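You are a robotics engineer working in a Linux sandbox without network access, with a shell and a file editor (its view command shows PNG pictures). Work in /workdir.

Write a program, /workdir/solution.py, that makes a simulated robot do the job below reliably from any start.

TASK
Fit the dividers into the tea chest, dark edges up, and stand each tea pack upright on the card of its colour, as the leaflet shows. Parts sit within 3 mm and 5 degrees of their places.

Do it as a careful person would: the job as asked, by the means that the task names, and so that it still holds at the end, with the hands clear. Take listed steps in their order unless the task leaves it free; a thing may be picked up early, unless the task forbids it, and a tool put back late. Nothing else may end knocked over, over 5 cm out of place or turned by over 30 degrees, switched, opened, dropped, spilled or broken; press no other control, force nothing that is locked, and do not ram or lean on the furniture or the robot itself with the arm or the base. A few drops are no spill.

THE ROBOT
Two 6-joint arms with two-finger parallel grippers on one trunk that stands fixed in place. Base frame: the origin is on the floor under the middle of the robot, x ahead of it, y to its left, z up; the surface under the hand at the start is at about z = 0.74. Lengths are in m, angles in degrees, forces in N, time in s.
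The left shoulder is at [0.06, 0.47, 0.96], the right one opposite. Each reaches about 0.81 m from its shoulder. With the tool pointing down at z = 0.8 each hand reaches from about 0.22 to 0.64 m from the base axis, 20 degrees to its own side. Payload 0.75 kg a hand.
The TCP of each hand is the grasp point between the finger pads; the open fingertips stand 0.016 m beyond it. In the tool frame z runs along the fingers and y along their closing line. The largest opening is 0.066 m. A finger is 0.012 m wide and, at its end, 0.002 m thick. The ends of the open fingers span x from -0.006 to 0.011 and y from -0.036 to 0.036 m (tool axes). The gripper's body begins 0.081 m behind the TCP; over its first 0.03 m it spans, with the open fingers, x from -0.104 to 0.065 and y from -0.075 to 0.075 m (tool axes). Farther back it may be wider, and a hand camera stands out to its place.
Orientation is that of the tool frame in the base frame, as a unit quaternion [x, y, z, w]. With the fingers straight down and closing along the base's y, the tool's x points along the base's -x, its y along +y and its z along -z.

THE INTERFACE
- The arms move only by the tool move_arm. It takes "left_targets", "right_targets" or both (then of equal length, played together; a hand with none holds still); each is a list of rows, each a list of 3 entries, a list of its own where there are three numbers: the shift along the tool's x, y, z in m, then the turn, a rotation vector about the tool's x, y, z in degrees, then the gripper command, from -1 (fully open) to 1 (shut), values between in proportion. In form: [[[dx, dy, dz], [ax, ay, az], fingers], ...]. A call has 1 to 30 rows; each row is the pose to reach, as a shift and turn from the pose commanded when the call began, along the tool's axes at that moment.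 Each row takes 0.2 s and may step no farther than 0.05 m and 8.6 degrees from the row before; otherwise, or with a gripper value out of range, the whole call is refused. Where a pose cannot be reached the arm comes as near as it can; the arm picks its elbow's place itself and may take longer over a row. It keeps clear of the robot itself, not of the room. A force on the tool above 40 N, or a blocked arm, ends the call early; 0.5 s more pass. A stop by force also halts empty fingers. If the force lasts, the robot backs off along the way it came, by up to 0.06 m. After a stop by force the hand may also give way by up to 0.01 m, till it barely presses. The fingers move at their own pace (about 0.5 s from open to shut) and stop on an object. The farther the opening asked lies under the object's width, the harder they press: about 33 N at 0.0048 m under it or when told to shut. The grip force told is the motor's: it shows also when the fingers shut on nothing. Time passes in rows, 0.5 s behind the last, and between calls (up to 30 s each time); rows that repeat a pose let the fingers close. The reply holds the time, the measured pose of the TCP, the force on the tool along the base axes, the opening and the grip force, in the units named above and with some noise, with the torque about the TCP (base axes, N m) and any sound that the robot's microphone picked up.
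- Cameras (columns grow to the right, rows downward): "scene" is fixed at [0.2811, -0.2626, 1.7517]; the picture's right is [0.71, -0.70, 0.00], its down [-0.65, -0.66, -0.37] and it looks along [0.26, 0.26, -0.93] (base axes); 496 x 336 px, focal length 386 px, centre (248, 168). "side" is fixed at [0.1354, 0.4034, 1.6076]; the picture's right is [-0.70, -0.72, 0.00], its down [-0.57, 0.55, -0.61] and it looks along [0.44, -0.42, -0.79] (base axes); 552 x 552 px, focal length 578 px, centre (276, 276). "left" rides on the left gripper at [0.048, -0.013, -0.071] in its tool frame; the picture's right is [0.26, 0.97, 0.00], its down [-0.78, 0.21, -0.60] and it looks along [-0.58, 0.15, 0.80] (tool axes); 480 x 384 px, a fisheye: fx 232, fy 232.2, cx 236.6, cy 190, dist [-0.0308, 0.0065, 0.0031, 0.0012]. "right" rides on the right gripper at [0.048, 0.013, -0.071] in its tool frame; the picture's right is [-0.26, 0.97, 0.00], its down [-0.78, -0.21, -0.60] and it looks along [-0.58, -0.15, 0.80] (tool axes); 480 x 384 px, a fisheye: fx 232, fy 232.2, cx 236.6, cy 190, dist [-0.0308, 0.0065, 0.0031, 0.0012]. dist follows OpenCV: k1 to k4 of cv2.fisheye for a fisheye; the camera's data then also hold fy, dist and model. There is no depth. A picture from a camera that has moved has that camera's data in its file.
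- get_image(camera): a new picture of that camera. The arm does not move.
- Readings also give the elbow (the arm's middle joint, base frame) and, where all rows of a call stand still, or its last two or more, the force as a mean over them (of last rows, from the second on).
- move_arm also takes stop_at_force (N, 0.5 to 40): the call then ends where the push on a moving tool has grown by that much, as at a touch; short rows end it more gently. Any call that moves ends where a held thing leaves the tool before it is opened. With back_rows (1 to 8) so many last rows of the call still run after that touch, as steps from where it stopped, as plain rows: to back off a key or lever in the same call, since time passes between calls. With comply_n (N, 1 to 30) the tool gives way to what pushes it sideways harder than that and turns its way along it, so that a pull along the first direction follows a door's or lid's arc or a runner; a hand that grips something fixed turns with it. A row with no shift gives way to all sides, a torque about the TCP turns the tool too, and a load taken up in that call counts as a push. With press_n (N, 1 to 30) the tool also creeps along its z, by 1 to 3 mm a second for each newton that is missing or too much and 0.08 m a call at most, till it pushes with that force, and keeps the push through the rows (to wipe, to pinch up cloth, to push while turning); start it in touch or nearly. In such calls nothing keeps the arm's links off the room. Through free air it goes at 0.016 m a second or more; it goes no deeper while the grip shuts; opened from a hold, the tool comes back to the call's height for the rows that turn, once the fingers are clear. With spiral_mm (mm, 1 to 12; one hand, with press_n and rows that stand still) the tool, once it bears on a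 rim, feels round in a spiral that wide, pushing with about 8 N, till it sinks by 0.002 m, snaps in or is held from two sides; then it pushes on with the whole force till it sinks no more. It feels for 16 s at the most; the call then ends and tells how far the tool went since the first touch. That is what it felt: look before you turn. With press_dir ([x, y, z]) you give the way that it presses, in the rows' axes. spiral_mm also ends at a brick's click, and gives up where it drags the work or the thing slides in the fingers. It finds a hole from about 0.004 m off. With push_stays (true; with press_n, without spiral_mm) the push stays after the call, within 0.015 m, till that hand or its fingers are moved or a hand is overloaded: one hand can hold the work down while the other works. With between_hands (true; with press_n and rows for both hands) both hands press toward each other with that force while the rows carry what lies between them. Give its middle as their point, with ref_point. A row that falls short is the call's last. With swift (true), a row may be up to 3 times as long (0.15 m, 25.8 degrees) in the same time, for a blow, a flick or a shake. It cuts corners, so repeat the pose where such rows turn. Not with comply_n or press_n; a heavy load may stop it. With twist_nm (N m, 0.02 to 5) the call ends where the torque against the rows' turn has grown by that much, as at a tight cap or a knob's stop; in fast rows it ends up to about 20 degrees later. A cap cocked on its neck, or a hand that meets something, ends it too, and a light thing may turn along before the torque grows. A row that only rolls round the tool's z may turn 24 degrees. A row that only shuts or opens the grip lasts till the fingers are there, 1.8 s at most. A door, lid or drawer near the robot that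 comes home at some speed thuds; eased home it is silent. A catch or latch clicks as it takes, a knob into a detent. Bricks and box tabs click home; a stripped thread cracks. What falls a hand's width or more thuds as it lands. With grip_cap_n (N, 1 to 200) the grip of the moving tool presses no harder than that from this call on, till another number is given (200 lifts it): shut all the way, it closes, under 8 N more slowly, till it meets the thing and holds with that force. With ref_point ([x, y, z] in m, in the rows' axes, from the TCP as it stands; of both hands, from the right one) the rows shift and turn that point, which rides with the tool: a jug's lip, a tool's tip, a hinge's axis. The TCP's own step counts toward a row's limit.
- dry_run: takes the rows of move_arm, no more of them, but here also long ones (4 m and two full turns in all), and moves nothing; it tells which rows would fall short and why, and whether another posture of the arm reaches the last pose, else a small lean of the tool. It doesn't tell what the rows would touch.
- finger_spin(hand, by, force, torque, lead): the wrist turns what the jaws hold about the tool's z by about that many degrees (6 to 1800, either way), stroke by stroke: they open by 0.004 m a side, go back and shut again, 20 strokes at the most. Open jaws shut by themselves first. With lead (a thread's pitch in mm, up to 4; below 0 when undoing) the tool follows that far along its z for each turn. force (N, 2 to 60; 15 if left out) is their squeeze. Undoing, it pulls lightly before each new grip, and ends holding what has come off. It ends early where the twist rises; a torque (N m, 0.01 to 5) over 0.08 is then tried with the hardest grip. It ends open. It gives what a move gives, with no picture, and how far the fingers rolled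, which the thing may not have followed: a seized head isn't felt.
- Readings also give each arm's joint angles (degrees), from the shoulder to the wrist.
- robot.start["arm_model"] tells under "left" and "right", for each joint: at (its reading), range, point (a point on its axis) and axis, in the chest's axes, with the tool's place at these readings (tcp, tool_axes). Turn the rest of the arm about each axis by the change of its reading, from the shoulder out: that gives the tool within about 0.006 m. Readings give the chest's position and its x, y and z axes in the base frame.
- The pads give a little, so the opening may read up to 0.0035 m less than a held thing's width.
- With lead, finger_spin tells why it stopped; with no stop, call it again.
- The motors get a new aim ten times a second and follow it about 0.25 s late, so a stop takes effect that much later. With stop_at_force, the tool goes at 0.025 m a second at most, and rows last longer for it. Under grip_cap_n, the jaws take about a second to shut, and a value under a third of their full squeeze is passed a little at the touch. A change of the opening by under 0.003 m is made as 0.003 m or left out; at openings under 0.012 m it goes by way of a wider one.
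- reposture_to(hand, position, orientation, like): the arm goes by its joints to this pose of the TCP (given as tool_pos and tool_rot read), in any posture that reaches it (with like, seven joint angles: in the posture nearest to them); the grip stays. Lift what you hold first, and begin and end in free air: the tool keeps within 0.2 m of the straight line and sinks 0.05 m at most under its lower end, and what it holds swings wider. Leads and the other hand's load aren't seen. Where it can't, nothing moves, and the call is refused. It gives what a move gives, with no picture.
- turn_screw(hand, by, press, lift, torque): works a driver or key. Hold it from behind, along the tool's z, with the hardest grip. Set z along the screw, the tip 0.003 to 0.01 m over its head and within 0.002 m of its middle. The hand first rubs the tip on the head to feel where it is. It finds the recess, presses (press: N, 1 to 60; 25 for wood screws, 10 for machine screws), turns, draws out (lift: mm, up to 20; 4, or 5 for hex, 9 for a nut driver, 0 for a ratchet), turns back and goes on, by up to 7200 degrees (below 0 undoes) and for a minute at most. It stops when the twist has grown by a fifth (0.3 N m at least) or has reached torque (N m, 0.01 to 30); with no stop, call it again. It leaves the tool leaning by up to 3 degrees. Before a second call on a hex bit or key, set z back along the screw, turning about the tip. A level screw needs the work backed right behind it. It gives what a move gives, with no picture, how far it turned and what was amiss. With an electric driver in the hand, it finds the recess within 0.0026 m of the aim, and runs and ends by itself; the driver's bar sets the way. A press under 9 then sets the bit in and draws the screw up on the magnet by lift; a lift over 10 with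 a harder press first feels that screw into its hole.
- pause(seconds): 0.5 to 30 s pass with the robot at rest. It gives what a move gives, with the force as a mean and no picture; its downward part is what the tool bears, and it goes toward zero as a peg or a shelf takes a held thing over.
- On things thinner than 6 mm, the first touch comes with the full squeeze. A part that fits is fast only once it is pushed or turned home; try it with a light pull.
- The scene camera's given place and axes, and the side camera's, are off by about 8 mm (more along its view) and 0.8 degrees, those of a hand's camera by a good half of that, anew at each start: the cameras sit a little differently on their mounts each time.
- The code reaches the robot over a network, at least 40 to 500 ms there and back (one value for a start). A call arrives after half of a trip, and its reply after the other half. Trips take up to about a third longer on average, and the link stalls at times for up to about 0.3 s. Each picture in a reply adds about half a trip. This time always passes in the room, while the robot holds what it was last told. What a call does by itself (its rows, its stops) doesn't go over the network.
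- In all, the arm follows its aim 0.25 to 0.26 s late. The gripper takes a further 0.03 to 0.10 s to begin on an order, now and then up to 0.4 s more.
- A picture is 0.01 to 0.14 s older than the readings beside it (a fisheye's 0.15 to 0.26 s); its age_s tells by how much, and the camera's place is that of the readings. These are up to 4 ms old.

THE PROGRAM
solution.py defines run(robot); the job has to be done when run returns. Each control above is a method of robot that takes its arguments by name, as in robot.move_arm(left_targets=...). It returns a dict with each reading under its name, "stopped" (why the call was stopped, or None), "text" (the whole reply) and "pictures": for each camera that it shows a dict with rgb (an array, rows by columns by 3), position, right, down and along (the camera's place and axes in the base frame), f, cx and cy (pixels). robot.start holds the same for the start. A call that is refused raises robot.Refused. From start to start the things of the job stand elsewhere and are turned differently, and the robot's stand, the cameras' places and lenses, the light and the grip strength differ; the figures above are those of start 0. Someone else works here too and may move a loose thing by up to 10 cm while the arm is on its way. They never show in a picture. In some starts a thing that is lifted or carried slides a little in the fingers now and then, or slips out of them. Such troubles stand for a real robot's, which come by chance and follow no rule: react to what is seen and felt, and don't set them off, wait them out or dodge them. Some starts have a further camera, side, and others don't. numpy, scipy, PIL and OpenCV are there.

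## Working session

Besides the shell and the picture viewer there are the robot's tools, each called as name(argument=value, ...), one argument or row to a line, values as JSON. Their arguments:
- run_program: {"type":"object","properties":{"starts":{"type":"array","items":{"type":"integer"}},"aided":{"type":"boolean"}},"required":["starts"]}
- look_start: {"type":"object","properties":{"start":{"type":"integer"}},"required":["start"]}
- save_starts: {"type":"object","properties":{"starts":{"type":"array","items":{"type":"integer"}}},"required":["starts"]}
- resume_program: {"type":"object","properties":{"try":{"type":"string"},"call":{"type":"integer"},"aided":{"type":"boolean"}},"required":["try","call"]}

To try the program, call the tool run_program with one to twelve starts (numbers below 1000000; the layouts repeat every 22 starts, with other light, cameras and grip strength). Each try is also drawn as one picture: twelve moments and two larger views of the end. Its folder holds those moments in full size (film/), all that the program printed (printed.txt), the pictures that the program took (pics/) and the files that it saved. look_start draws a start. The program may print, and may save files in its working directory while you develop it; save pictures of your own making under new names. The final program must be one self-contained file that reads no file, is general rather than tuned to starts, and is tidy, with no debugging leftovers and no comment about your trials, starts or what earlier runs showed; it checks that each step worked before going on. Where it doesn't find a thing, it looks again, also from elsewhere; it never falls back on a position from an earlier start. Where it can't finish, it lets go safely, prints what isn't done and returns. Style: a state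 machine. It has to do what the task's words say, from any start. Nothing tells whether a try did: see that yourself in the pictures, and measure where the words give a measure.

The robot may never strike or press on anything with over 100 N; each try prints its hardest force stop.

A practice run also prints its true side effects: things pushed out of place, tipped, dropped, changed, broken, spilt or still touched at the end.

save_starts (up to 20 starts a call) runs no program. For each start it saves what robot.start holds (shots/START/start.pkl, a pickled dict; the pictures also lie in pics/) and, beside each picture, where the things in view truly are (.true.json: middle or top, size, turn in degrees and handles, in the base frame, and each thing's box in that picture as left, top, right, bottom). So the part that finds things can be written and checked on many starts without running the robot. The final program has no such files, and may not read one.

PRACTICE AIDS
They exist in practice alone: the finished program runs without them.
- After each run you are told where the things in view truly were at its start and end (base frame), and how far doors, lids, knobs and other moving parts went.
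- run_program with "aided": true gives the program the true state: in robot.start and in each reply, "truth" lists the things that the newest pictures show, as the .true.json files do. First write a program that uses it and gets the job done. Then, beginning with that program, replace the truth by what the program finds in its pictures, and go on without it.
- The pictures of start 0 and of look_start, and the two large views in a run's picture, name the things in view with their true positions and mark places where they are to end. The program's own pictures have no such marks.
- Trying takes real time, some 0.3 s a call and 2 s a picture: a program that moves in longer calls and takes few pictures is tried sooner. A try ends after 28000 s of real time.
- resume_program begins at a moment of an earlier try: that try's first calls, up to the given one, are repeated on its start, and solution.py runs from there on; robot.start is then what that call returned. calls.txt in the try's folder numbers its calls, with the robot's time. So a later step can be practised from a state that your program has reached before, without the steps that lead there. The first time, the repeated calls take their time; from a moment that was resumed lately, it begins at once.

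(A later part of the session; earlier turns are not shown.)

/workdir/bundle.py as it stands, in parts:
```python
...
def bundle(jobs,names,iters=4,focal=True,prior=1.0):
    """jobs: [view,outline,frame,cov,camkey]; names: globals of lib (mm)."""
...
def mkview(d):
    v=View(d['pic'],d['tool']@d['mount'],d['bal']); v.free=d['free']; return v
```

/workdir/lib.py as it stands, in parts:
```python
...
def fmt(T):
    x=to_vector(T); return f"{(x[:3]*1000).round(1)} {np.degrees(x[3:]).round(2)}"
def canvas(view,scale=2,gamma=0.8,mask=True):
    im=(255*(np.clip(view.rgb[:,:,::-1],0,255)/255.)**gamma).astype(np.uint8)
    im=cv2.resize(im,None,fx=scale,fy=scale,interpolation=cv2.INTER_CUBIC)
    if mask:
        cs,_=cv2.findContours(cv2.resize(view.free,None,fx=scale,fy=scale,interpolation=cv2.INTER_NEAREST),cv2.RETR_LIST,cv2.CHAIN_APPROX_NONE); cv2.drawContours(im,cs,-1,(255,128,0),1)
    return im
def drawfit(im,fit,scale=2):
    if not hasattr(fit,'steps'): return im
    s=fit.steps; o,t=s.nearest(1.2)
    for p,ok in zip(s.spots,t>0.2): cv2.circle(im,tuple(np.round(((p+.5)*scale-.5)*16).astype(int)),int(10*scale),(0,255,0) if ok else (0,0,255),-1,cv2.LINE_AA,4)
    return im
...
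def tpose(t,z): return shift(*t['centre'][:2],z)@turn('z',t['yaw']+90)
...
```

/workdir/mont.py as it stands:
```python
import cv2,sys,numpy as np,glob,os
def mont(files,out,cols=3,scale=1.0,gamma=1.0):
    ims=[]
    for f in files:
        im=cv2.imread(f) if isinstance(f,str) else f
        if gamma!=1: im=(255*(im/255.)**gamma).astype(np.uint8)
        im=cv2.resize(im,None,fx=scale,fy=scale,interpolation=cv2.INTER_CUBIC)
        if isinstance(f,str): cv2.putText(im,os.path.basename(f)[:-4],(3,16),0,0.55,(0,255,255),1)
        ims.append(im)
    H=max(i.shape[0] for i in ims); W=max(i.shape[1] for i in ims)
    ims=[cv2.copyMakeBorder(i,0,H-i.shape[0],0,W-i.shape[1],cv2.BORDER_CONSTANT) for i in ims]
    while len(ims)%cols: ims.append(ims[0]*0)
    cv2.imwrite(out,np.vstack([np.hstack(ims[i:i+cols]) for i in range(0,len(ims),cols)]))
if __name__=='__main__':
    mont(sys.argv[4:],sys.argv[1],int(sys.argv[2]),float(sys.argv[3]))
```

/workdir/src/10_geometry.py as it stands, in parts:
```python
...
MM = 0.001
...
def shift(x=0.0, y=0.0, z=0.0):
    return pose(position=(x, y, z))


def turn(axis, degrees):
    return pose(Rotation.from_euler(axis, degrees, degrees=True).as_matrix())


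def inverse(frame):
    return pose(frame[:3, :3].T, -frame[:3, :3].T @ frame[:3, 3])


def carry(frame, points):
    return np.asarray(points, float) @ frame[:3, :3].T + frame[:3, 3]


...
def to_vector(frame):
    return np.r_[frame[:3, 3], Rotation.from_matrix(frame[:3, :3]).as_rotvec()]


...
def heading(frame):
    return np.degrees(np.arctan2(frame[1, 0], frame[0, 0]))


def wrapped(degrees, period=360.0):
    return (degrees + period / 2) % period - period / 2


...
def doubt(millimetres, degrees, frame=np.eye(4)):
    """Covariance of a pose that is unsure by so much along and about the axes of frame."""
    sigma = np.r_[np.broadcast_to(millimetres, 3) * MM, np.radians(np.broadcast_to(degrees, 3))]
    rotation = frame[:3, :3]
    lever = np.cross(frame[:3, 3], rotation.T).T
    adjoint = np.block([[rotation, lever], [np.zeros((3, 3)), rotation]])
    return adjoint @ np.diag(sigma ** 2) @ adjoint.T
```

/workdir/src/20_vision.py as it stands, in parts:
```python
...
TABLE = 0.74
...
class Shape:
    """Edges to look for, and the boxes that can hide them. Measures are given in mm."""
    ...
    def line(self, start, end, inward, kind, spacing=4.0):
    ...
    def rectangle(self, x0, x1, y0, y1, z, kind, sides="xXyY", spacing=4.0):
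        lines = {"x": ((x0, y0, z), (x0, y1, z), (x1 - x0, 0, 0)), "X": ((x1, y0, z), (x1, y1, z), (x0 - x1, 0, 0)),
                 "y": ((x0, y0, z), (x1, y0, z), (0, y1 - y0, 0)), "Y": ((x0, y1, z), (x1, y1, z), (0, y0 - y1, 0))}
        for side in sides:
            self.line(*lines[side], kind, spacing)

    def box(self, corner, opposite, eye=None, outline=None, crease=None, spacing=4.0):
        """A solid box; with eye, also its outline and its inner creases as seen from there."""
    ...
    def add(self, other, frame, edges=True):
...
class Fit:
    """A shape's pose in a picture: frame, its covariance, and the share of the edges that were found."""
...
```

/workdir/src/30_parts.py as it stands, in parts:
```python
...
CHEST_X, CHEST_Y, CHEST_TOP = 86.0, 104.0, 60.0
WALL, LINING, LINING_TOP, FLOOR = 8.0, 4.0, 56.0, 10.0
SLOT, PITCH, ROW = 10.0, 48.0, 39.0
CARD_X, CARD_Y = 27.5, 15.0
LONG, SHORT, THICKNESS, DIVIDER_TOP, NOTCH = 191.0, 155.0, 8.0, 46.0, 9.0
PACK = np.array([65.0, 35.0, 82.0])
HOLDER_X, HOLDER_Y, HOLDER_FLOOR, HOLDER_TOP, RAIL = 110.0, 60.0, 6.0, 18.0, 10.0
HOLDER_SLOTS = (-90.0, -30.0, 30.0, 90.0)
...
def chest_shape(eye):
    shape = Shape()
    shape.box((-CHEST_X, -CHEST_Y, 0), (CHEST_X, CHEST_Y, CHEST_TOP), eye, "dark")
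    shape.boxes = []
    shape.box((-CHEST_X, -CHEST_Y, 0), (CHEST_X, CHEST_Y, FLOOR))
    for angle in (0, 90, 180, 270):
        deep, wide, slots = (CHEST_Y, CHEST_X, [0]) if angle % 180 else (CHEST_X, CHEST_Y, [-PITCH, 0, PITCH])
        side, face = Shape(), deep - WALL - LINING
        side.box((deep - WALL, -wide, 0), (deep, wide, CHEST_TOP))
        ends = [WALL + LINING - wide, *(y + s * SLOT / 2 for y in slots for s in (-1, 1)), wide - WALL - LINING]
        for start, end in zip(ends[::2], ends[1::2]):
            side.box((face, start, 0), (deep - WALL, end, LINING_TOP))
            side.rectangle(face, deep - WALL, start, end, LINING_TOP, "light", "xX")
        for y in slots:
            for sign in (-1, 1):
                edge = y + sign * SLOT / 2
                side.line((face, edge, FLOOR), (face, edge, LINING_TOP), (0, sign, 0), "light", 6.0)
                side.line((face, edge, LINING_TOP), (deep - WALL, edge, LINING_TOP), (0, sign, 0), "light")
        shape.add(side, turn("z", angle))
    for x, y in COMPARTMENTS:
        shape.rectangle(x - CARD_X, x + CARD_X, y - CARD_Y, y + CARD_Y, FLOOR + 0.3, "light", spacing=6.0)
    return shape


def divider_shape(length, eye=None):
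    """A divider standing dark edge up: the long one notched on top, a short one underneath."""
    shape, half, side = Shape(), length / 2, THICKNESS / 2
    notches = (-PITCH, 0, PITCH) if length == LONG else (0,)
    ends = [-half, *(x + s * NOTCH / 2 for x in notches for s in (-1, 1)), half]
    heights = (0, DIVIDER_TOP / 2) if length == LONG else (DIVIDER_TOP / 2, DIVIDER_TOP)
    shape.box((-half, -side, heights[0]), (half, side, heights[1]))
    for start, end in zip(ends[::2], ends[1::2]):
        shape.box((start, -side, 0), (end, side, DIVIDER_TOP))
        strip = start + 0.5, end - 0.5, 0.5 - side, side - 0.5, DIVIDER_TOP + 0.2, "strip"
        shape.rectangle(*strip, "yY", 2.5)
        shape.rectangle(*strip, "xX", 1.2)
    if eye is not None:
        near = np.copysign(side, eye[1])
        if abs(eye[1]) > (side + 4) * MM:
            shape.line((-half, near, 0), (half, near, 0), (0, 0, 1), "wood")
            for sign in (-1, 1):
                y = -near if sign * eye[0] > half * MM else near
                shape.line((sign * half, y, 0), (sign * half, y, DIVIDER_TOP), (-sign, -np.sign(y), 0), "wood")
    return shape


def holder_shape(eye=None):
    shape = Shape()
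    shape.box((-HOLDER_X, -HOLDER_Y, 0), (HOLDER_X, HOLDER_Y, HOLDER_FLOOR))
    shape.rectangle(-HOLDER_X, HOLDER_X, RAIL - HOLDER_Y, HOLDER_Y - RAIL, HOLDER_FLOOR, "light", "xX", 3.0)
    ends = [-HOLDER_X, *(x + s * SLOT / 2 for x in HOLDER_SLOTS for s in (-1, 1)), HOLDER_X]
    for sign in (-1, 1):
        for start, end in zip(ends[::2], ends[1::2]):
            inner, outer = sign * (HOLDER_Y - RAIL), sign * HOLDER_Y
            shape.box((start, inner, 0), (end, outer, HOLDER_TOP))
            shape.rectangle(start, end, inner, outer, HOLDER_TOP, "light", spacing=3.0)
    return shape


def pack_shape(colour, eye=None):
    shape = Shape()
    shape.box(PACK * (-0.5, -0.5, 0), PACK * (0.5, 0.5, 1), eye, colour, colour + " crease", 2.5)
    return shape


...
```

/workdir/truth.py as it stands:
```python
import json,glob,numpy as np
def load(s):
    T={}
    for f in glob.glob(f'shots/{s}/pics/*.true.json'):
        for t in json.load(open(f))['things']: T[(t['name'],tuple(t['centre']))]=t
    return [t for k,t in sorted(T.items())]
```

View /workdir/v/m.png

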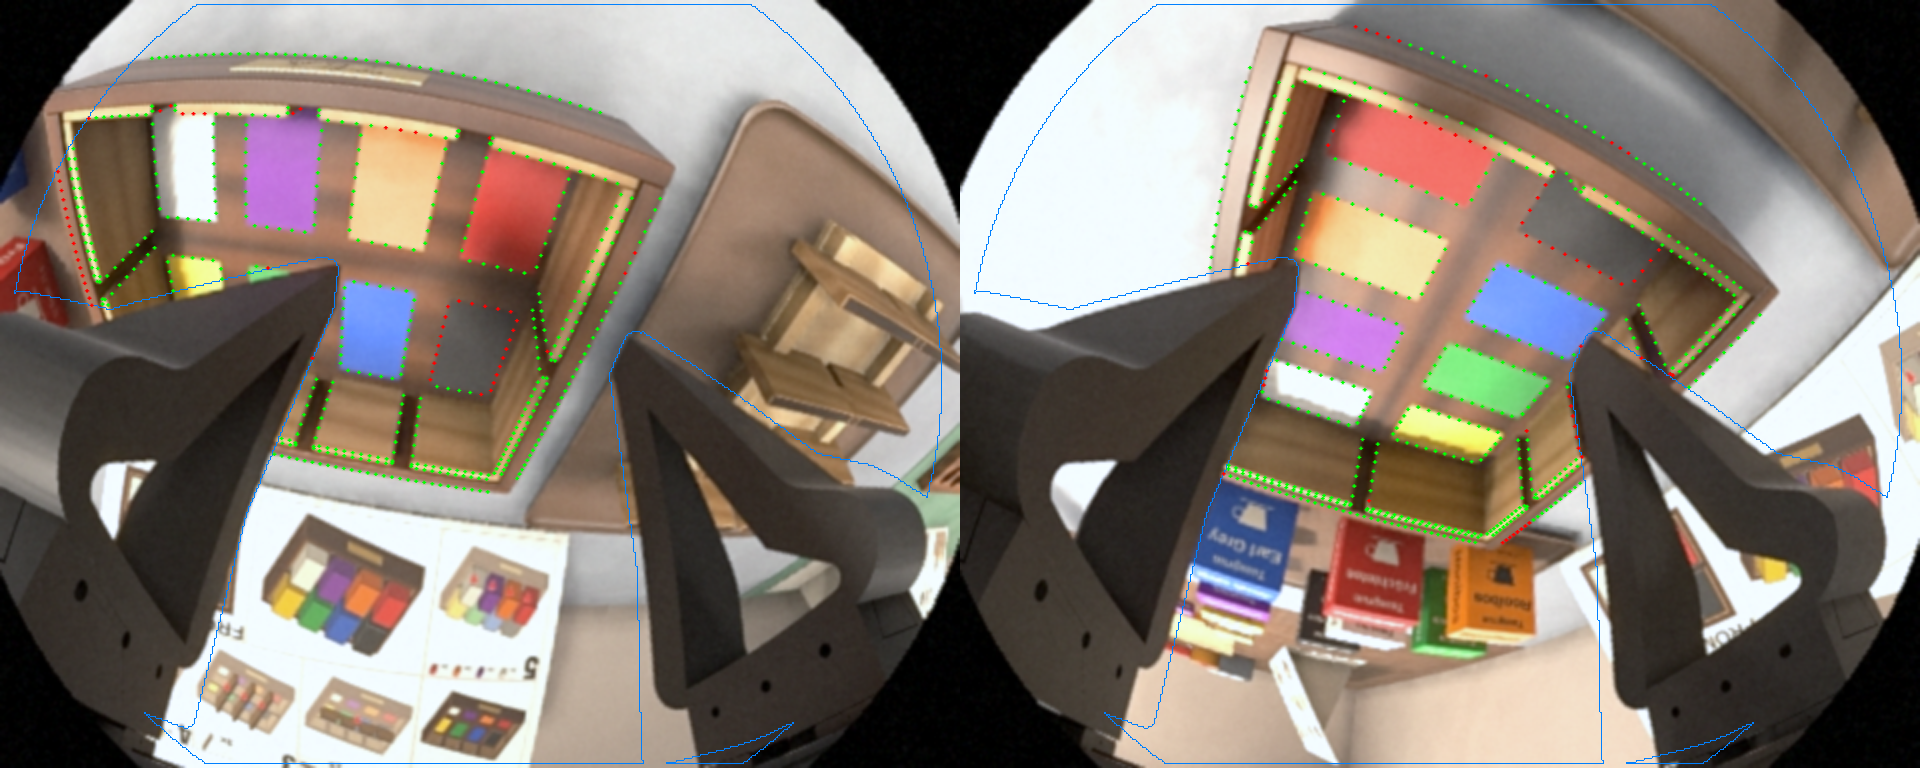

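```bash
cd /workdir && python3 - <<'E'
s=open('src/30_parts.py').read()
s=s.replace('''WALL, LINING, LINING_TOP, FLOOR = 8.0, 4.0, 56.0, 10.0
SLOT, PITCH, ROW = 10.0, 48.0, 39.0
CARD_X, CARD_Y = 27.5, 15.0''','''WALL, LINING, LINING_TOP, FLOOR, FEET = 8.0, 3.8, 57.7, 11.5, 5.5
SLOT, PITCH, ROW = 9.3, 48.0, 39.0
CARD_X, CARD_Y = 28.2, 16.2''')
s=s.replace('''    shape.box((-CHEST_X, -CHEST_Y, 0), (CHEST_X, CHEST_Y, CHEST_TOP), eye, "dark")
    shape.boxes = []
    shape.box((-CHEST_X, -CHEST_Y, 0), (CHEST_X, CHEST_Y, FLOOR))
''','''    shape.box((-CHEST_X, -CHEST_Y, FEET), (CHEST_X, CHEST_Y, FLOOR))
''')
s=s.replace('''        side.box((deep - WALL, -wide, 0), (deep, wide, CHEST_TOP))
''','''        top = LINING_TOP if angle % 180 else CHEST_TOP
        side.box((deep - WALL, -wide, FEET), (deep, wide, top))
        contour = FEET if carry(turn("z", -angle), eye)[0] > deep * MM else top
        side.line((deep, WALL - wide, contour), (deep, wide - WALL, contour), (-1, 0, 0), "dark")
''')
open('src/30_parts.py','w').write(s)
E
cat > t_dims3.py <<'E'
from bundle import *
import truth
lib.HS=10.; lib.MARG=0.5; lib.HY2=60.;lib.HX2=110.
exec('''
def hs(eye):
    shape = Shape()
    shape.box((-HOLDER_X, -HOLDER_Y, 0), (HOLDER_X, HOLDER_Y, HOLDER_FLOOR))
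    shape.rectangle(-HX2, HX2, RAIL - HOLDER_Y, HOLDER_Y - RAIL, HOLDER_FLOOR, "light", "xX", 3.0)
    ends = [-HOLDER_X, *(x + s * HS / 2 for x in HOLDER_SLOTS for s in (-1, 1)), HOLDER_X]
    for sign in (-1, 1):
        for start, end in zip(ends[::2], ends[1::2]):
            inner, outer = sign * (HOLDER_Y - RAIL), sign * HOLDER_Y
            shape.box((start, inner, 0), (end, outer, HOLDER_TOP))
            shape.rectangle(start, end, inner, outer, HOLDER_TOP, "light", spacing=3.0)
    for x in HOLDER_SLOTS:
        F=shift(x*MM,0,HOLDER_FLOOR*MM)@turn('z',90)
        shape.add(divider_shape(LONG if x>80 else SHORT,carry(inverse(F),eye)),F)
    return shape
''',lib.__dict__)
V=pickle.load(open('views.pkl','rb')); jobs=[]; meta=[]
for i,d in enumerate(V):
    if i%9>=5 or d['side']!='left': continue
    TT=truth.load(d['start']); T={t['name']:t for t in TT}; W=tpose(T['divider holder'],TABLE+.004)
    if i%9==0: print([ (t['name'][0],fmt(inverse(W)@tpose(t,.75)),t['tilt'],t['size']) for t in TT if 'divider' in t['name'].split()[-1]])
    jobs.append([mkview(d),lib.hs,W,doubt(10,3,inverse(W)@d['tool']),(d['start'],d['side'])]); meta.append((d,W))
fits=bundle(jobs,'HOLDER_X HX2 HOLDER_Y RAIL HOLDER_TOP HS LONG SHORT THICKNESS DIVIDER_TOP NOTCH'.split(),6,focal=False,prior=0.3)
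for f,(d,W) in zip(fits,meta): print(d['start'],d['side'],f.count,'%.2f'%f.quality,fmt(inverse(W)@f.frame))
mont([drawfit(canvas(j[0]),f) for j,f in list(zip(jobs,fits))[0:4]],'v/m.png',2,1)
E
python3 t_dims3.py
```

```text
[('l', '[89.8 -0.5  6. ] [0. 0. 0.]', 0, [0.191, 0.008, 0.046]), ('s', '[-89.9  -0.5   6. ] [0. 0. 0.]', 0, [0.155, 0.008, 0.046]), ('s', '[-30.3   0.2   6. ] [0. 0. 0.]', 0, [0.155, 0.008, 0.046]), ('s', '[29.3 -0.1  6. ] [0. 0. 0.]', 0, [0.155, 0.008, 0.046])]Traceback (most recent call last):
  File "/workdir/t_dims3.py", line 23, in <module>
    TT=truth.load(d['start']); T={t['name']:t for t in TT}; W=tpose(T['divider holder'],TABLE+.004)
                                                                    ~^^^^^^^^^^^^^^^^^^
KeyError: 'divider holder'
```

View /workdir/v/m.png

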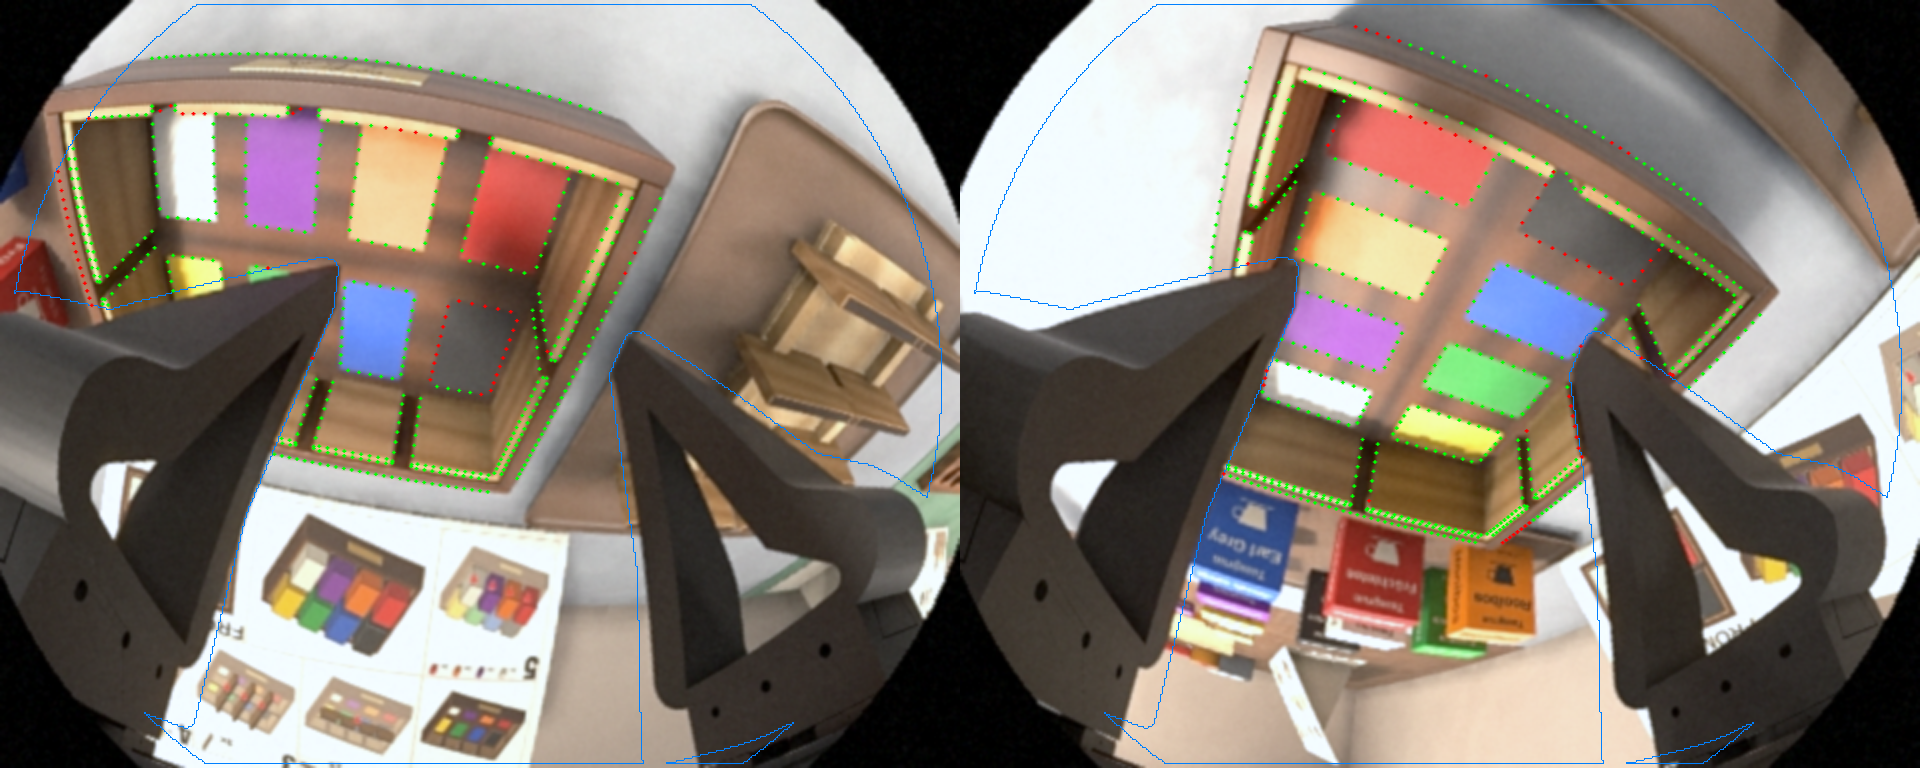

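```bash
cd /workdir && sed -i "s/W=tpose(T\['divider holder'\],TABLE+.004)/W=tpose(T['long divider'],TABLE+.004)@shift(-0.09)/" t_dims3.py && python3 t_dims3.py
```

```text
[('l', '[90.  0.  6.] [0. 0. 0.]', 0, [0.191, 0.008, 0.046]), ('s', '[-89.7   0.    6. ] [0. 0. 0.]', 0, [0.155, 0.008, 0.046]), ('s', '[-30.1   0.7   6. ] [0. 0. 0.]', 0, [0.155, 0.008, 0.046]), ('s', '[29.5  0.4  6. ] [0. 0. 0.]', 0, [0.155, 0.008, 0.046])]
[('l', '[90.  0.  6.] [0. 0. 0.]', 0, [0.191, 0.008, 0.046]), ('s', '[-90.2   0.4   6. ] [0. 0. 0.]', 0, [0.155, 0.008, 0.046]), ('s', '[-30.1   0.3   6. ] [0. 0. 0.]', 0, [0.155, 0.008, 0.046]), ('s', '[29.9  0.1  6. ] [0. 0. 0.]', 0, [0.155, 0.008, 0.046])]
[('l', '[90.  0.  6.] [0. 0. 0.]', 0, [0.191, 0.008, 0.046]), ('s', '[-90.2  -0.4   6. ] [0. 0. 0.]', 0, [0.155, 0.008, 0.046]), ('s', '[-30.2   0.1   6. ] [0. 0. 0.]', 0, [0.155, 0.008, 0.046]), ('s', '[30.  -0.5  6. ] [0. 0. 0.]', 0, [0.155, 0.008, 0.046])]
[('l', '[90.  0.  6.] [0. 0. 0.]', 0, [0.191, 0.008, 0.046]), ('s', '[-90.3  -1.6   6. ] [0. 0. 0.]', 0, [0.155, 0.008, 0.046]), ('s', '[-30.2  -1.4   6. ] [0. 0. 0.]', 0, [0.155, 0.008, 0.046]), ('s', '[29.9 -0.2  6. ] [0. 0. 0.]', 0, [0.155, 0.008, 0.046])]
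20 q 0.752 r 0.459 {'HOLDER_X': 109.79, 'HX2': 109.77, 'HOLDER_Y': 59.87, 'RAIL': 11.97, 'HOLDER_TOP': 17.57, 'HS': 11.93, 'LONG': 190.59, 'SHORT': 154.16, 'THICKNESS': 6.89, 'DIVIDER_TOP': 46.45, 'NOTCH': 9.93} [232. 232. 232. 232.]
20 q 0.908 r 0.169 {'HOLDER_X': 109.7, 'HX2': 109.67, 'HOLDER_Y': 59.78, 'RAIL': 11.58, 'HOLDER_TOP': 17.8, 'HS': 11.73, 'LONG': 190.51, 'SHORT': 154.01, 'THICKNESS': 6.95, 'DIVIDER_TOP': 46.33, 'NOTCH': 10.0} [232. 232. 232. 232.]
0 left 867 0.94 [ 4.7 -1.3 -2.7] [-0.2  -1.07 -0.4 ]
0 left 861 0.91 [ 2.2 -4.9 -3.4] [ 0.01 -0.54 -0.62]
0 left 688 0.88 [ 1.9 -5.4 -3.2] [-0.09 -0.39 -0.68]
0 left 746 0.91 [ 1.3 -4.7 -4. ] [-0.02 -0.39 -0.73]
0 left 894 0.94 [ 4.1 -3.5 -2.8] [-0.25 -0.77 -0.51]
11 left 988 0.90 [ 4.9  6.7 -3.2] [ 1.01 -1.3   1.69]
11 left 780 0.91 [ 3.4  2.9 -4.2] [ 1.02 -1.01  1.52]
11 left 617 0.89 [ 3.3  2.3 -3. ] [ 0.8  -1.15  1.32]
11 left 751 0.87 [ 1.8  1.2 -5.1] [ 1.   -0.68  1.44]
11 left 890 0.93 [ 4.5  3.8 -3.5] [ 0.77 -1.11  1.6 ]
2 left 960 0.93 [-4.3  1.4 -8.6] [-1.37  2.1   0.08]
2 left 857 0.91 [-3.7 -2.7 -9.3] [-1.41  2.31  0.3 ]
2 left 650 0.91 [ -2.7   1.  -11.3] [-1.09  2.42  0.69]
2 left 632 0.90 [-1.6 -3.3 -7.2] [-1.66  2.14  0.13]
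2 left 855 0.94 [-3.3 -0.7 -9.9] [-1.3   2.32  0.21]
9 left 999 0.90 [-4.4 -3.3  0.1] [-1.72  0.82  2.45]
9 left 774 0.90 [-1.9 -0.7  1. ] [-1.67  0.47  2.78]
9 left 616 0.89 [-2.4  1.9  0.4] [-1.53  0.58  2.95]
9 left 601 0.88 [-1.2 -1.   1.8] [-1.79  0.52  2.75]
9 left 878 0.92 [-3.9 -2.3  0.4] [-1.68  0.73  2.64]
```

View /workdir/v/m.png

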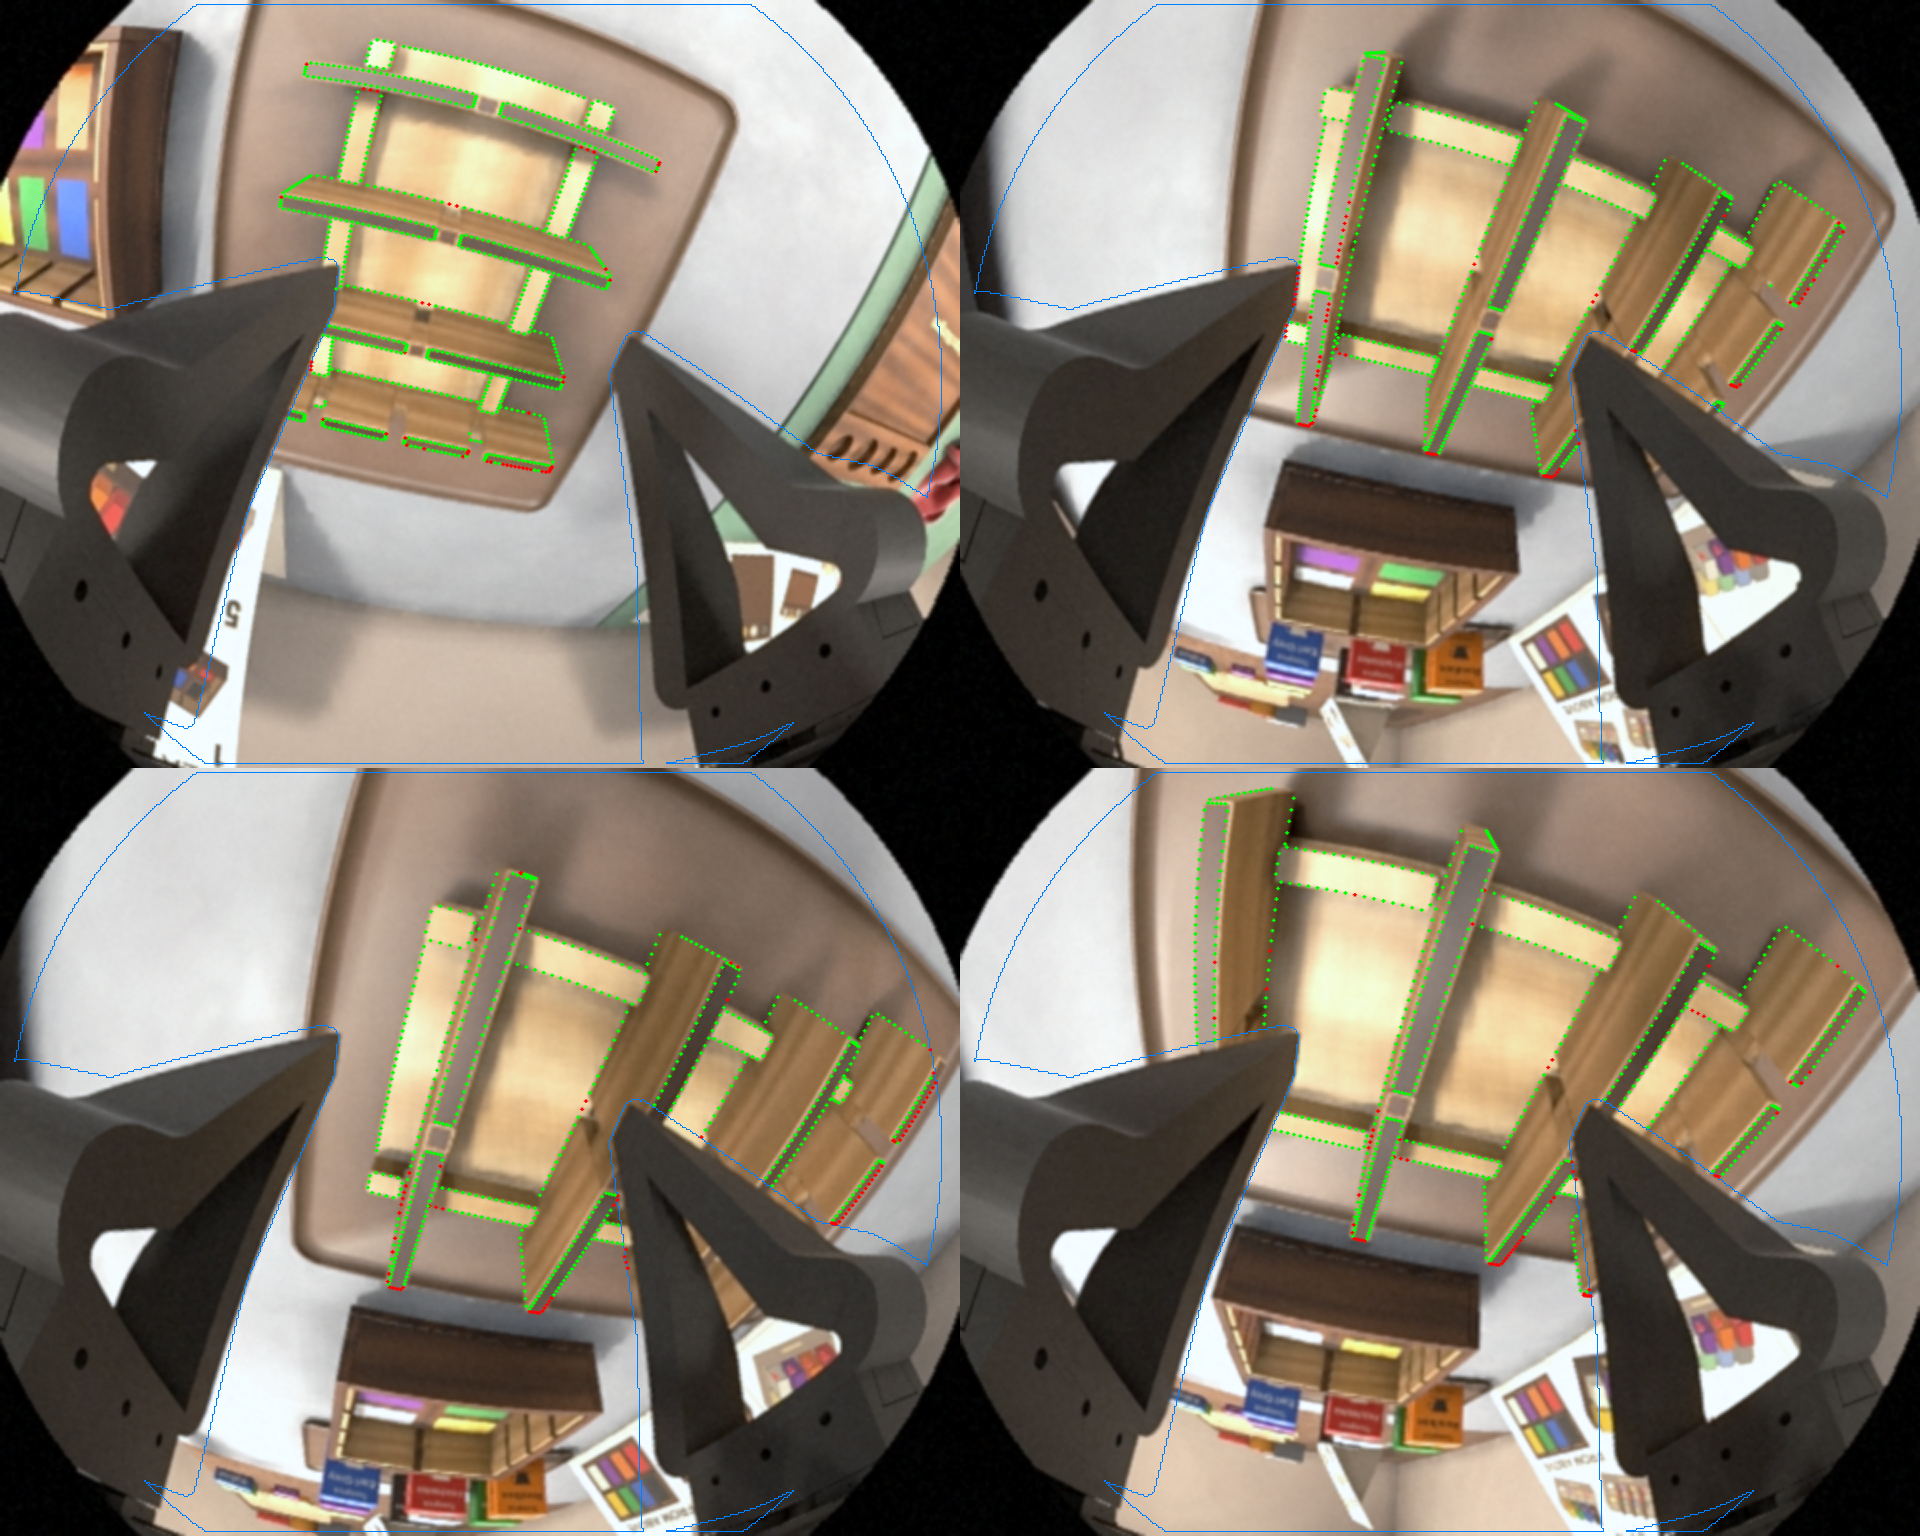

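```bash
cd /workdir && python3 - <<'E'
s=open('src/30_parts.py').read()
s=s.replace('''HOLDER_X, HOLDER_Y, HOLDER_FLOOR, HOLDER_TOP, RAIL = 110.0, 60.0, 6.0, 18.0, 10.0''','''HOLDER_X, HOLDER_Y, HOLDER_FLOOR, HOLDER_TOP, RAIL = 109.7, 59.8, 6.0, 17.8, 11.6''')
s=s.replace("x + s * SLOT / 2 for x in HOLDER_SLOTS","x + s * RAIL / 2 for x in HOLDER_SLOTS")
s=s.replace('strip = start + 0.5, end - 0.5, 0.5 - side, side - 0.5, DIVIDER_TOP + 0.2, "strip"','strip = start + 1, end - 1, 1 - side, side - 1, DIVIDER_TOP + 0.2, "strip"')
open('src/30_parts.py','w').write(s)
E
cat > t_packs.py <<'E'
from bundle import *
import truth
V=pickle.load(open('views.pkl','rb')); ims=[]
for i,d in enumerate(V):
    if i%9>=5 or d['side']!='right': continue
    T={t['name'].split()[0]:tpose(t,TABLE+.004) for t in truth.load(d['start']) if 'tea pack' in t['name']}
    for c in T:
        if abs(wrapped(heading(T[c]),180))>45: T[c]=T[c]@turn('z',90)
    v=mkview(d); im=canvas(v)
    def every(eye):
        s=Shape()
        for c,F in T.items(): s.add(pack_shape(c,carry(inverse(F),eye)),F)
        return s
    g=Fit(v,every,np.eye(4),doubt(10,3,d['tool'])); out=[]
    for c,F in T.items():
        def one(eye):
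            s=pack_shape(c,eye)
            for c2,F2 in T.items():
                if c2!=c: s.add(pack_shape(c2),inverse(F)@F2)
            return s
        f=Fit(v,one,F,doubt(10,(3,3,8),shift(z=.08))); drawfit(im,f)
        e=to_vector(inverse(g.frame@F@shift(z=.082))@f.frame@shift(z=.082))
        if f.count>60: out.append('%s %.2f %.1f/%.1f'%(c[:3],f.quality,np.linalg.norm(e[:3])*1e3,np.degrees(np.linalg.norm(e[3:]))))
    print(d['start'],'%.2f'%g.quality,' | '.join(out)); ims.append(im)
mont(ims[2::5],'v/m.png',2,1)
E
python3 t_packs.py
```

```text
0 0.80 bla 0.78 3.2/0.8 | blu 0.89 0.9/0.4 | gre 0.88 0.7/0.3 | ora 0.91 1.5/0.5 | pur 1.00 4.6/3.9 | red 0.80 2.9/0.3 | whi 0.99 2.3/0.6 | yel 0.66 9.7/3.0
0 0.75 bla 0.81 1.9/0.7 | blu 0.95 1.1/0.5 | gre 0.86 1.7/0.6 | ora 0.72 3.9/0.6 | pur 0.87 1.0/0.5 | red 0.70 1.7/0.7 | whi 1.00 1.2/0.9 | yel 0.50 15.9/1.8
0 0.88 bla 0.92 2.1/0.6 | gre 0.93 3.4/1.2 | ora 0.89 1.8/0.5 | red 0.85 1.7/0.4 | whi 1.00 0.4/0.7
0 0.79 bla 0.78 1.2/0.2 | gre 0.86 2.8/0.7 | red 0.85 2.6/0.5 | whi 0.88 1.1/1.1
0 0.74 bla 0.89 3.3/1.0 | blu 0.87 1.6/0.7 | ora 0.51 7.4/0.8 | pur 0.86 4.1/3.8 | red 0.79 1.1/0.4 | whi 0.99 1.4/1.7
11 0.83 bla 0.93 3.6/0.2 | blu 0.90 2.5/0.2 | gre 0.98 3.5/0.7 | ora 0.74 1.2/0.4 | pur 1.00 4.1/1.6 | red 0.70 4.1/1.0 | whi 1.00 1.1/0.5 | yel 0.75 20.7/6.0
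11 0.78 bla 0.89 2.8/0.5 | blu 0.68 1.6/0.1 | gre 0.94 3.0/0.7 | ora 0.80 5.6/1.0 | pur 0.94 1.3/0.2 | whi 0.98 2.0/0.6 | yel 0.65 1.1/0.8
11 0.81 bla 0.96 2.9/0.2 | gre 0.99 2.1/0.6 | red 0.67 1.9/0.4 | whi 0.99 0.5/0.3 | yel 0.67 4.4/2.4
11 0.77 bla 0.97 0.8/0.3 | red 0.84 1.4/0.8 | whi 0.62 0.5/0.4
11 0.77 bla 0.91 3.7/0.2 | blu 0.95 1.0/0.6 | gre 0.70 0.3/0.3 | ora 0.59 1.2/1.1 | red 0.81 1.6/0.5 | whi 0.92 0.7/0.6 | yel 0.68 3.6/2.5
2 0.82 bla 0.82 1.5/0.4 | blu 0.99 1.7/0.4 | gre 0.89 1.9/0.6 | ora 0.71 9.7/2.4 | pur 1.00 3.8/0.7 | red 0.78 3.9/0.6 | whi 0.93 1.5/0.4 | yel 0.68 18.6/3.4
2 0.76 bla 0.77 1.9/0.5 | blu 0.92 1.7/1.0 | gre 0.94 2.3/1.2 | ora 0.87 4.1/1.1 | pur 0.87 1.0/0.4 | whi 0.78 2.6/0.3 | yel 0.65 21.7/4.6
2 0.80 bla 0.85 2.7/0.3 | gre 0.95 2.1/0.6 | ora 0.89 3.7/1.0 | red 0.82 2.2/0.3 | whi 0.96 0.9/0.1 | yel 0.75 14.5/12.5
2 0.78 bla 0.91 1.1/0.2 | gre 0.68 3.6/1.7 | red 0.83 1.1/2.1 | whi 0.74 7.1/3.5
2 0.85 bla 0.86 3.4/0.2 | blu 0.98 1.2/0.5 | ora 0.93 3.3/0.7 | red 0.75 2.9/0.6 | whi 0.98 1.3/0.6 | yel 0.85 14.0/8.2
9 0.86 bla 0.87 1.2/0.4 | blu 0.99 2.0/0.2 | gre 0.97 0.6/0.5 | ora 0.91 2.8/0.1 | pur 1.00 5.5/3.8 | red 0.72 3.1/0.6 | whi 1.00 0.2/0.3 | yel 0.68 15.9/3.4
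9 0.79 bla 0.81 2.2/0.6 | blu 0.83 0.8/0.6 | gre 0.89 0.2/0.4 | ora 0.69 37.8/1.7 | pur 0.94 1.4/0.2 | red 0.72 1.4/1.6 | whi 1.00 1.2/1.0 | yel 0.70 5.8/1.7
9 0.85 bla 0.88 2.1/0.3 | gre 0.95 1.0/0.4 | ora 0.55 7.8/6.4 | red 0.88 1.9/0.5 | whi 1.00 0.4/0.4 | yel 0.40 10.9/3.9
9 0.82 bla 0.96 0.5/0.2 | red 0.88 2.0/0.3 | whi 0.65 13.1/22.0
9 0.85 bla 0.87 3.1/0.7 | blu 0.98 0.6/0.3 | gre 0.96 1.3/0.7 | ora 0.71 5.9/0.9 | red 0.90 1.7/0.3 | whi 0.91 0.3/0.6 | yel 0.44 15.0/9.0
```

View /workdir/v/m.png

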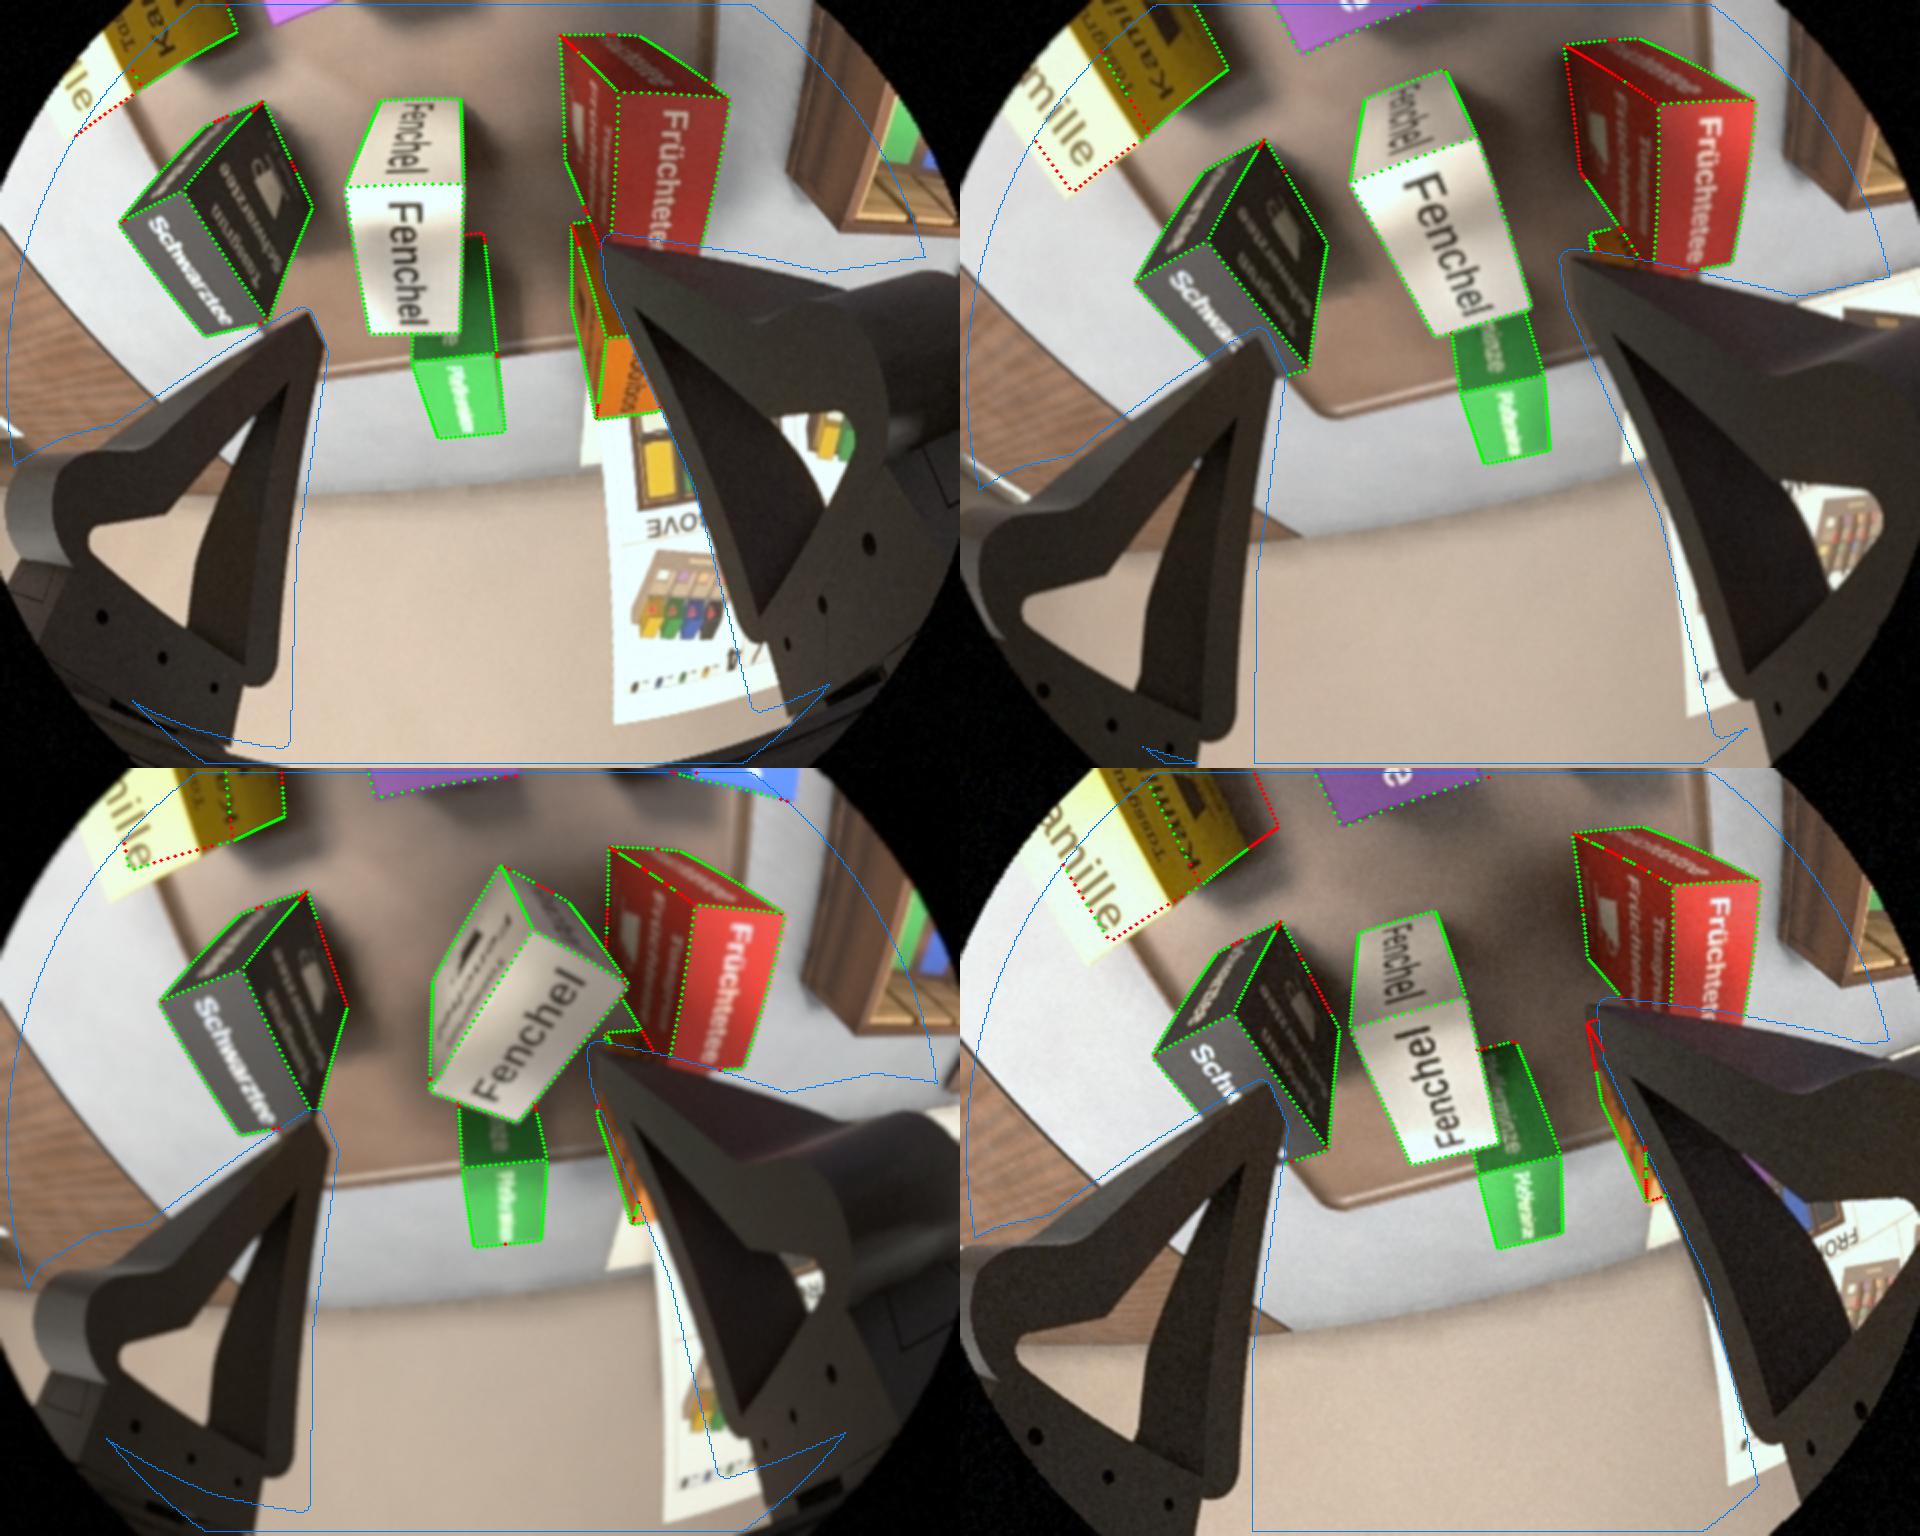

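```bash
cd /workdir && python3 - <<'E'
import truth,collections
S=collections.defaultdict(set)
for s in range(22):
    for t in truth.load(s):
        if 'tea' in t['name'] or 'tray' in t['name']: S[t['name']].add((tuple(t['size']),tuple(t['foot_top_z'])))
for k,v in S.items(): print(k,v)
E
python3 - <<'E'
import pickle,cv2,numpy as np,os
os.chdir('/workdir')
from mont import mont
V=pickle.load(open('views.pkl','rb'))
mont([cv2.resize(V[i]['pic']['rgb'][:,:,::-1],None,fx=1.5,fy=1.5,interpolation=cv2.INTER_CUBIC) for i in (9,10,27,64)],'v/m.png',2,1.0)
E
```

```text
black tea pack {((0.035, 0.065, 0.082), (0.744, 0.826))}
blue tea pack {((0.035, 0.065, 0.082), (0.744, 0.826))}
divider tray {((0.27, 0.335, 0.012), (0.74, 0.752))}
green tea pack {((0.035, 0.065, 0.082), (0.744, 0.826))}
orange tea pack {((0.035, 0.065, 0.082), (0.744, 0.826))}
purple tea pack {((0.035, 0.065, 0.082), (0.744, 0.826))}
red tea pack {((0.035, 0.065, 0.082), (0.744, 0.826))}
tea chest {((0.208, 0.172, 0.06), (0.74, 0.8))}
white tea pack {((0.035, 0.065, 0.082), (0.744, 0.826))}
yellow tea pack {((0.035, 0.065, 0.082), (0.744, 0.826))}
tea tray {((0.27, 0.335, 0.012), (0.74, 0.752))}
breakfast tray {((0.248, 0.316, 0.018), (0.74, 0.758))}
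```

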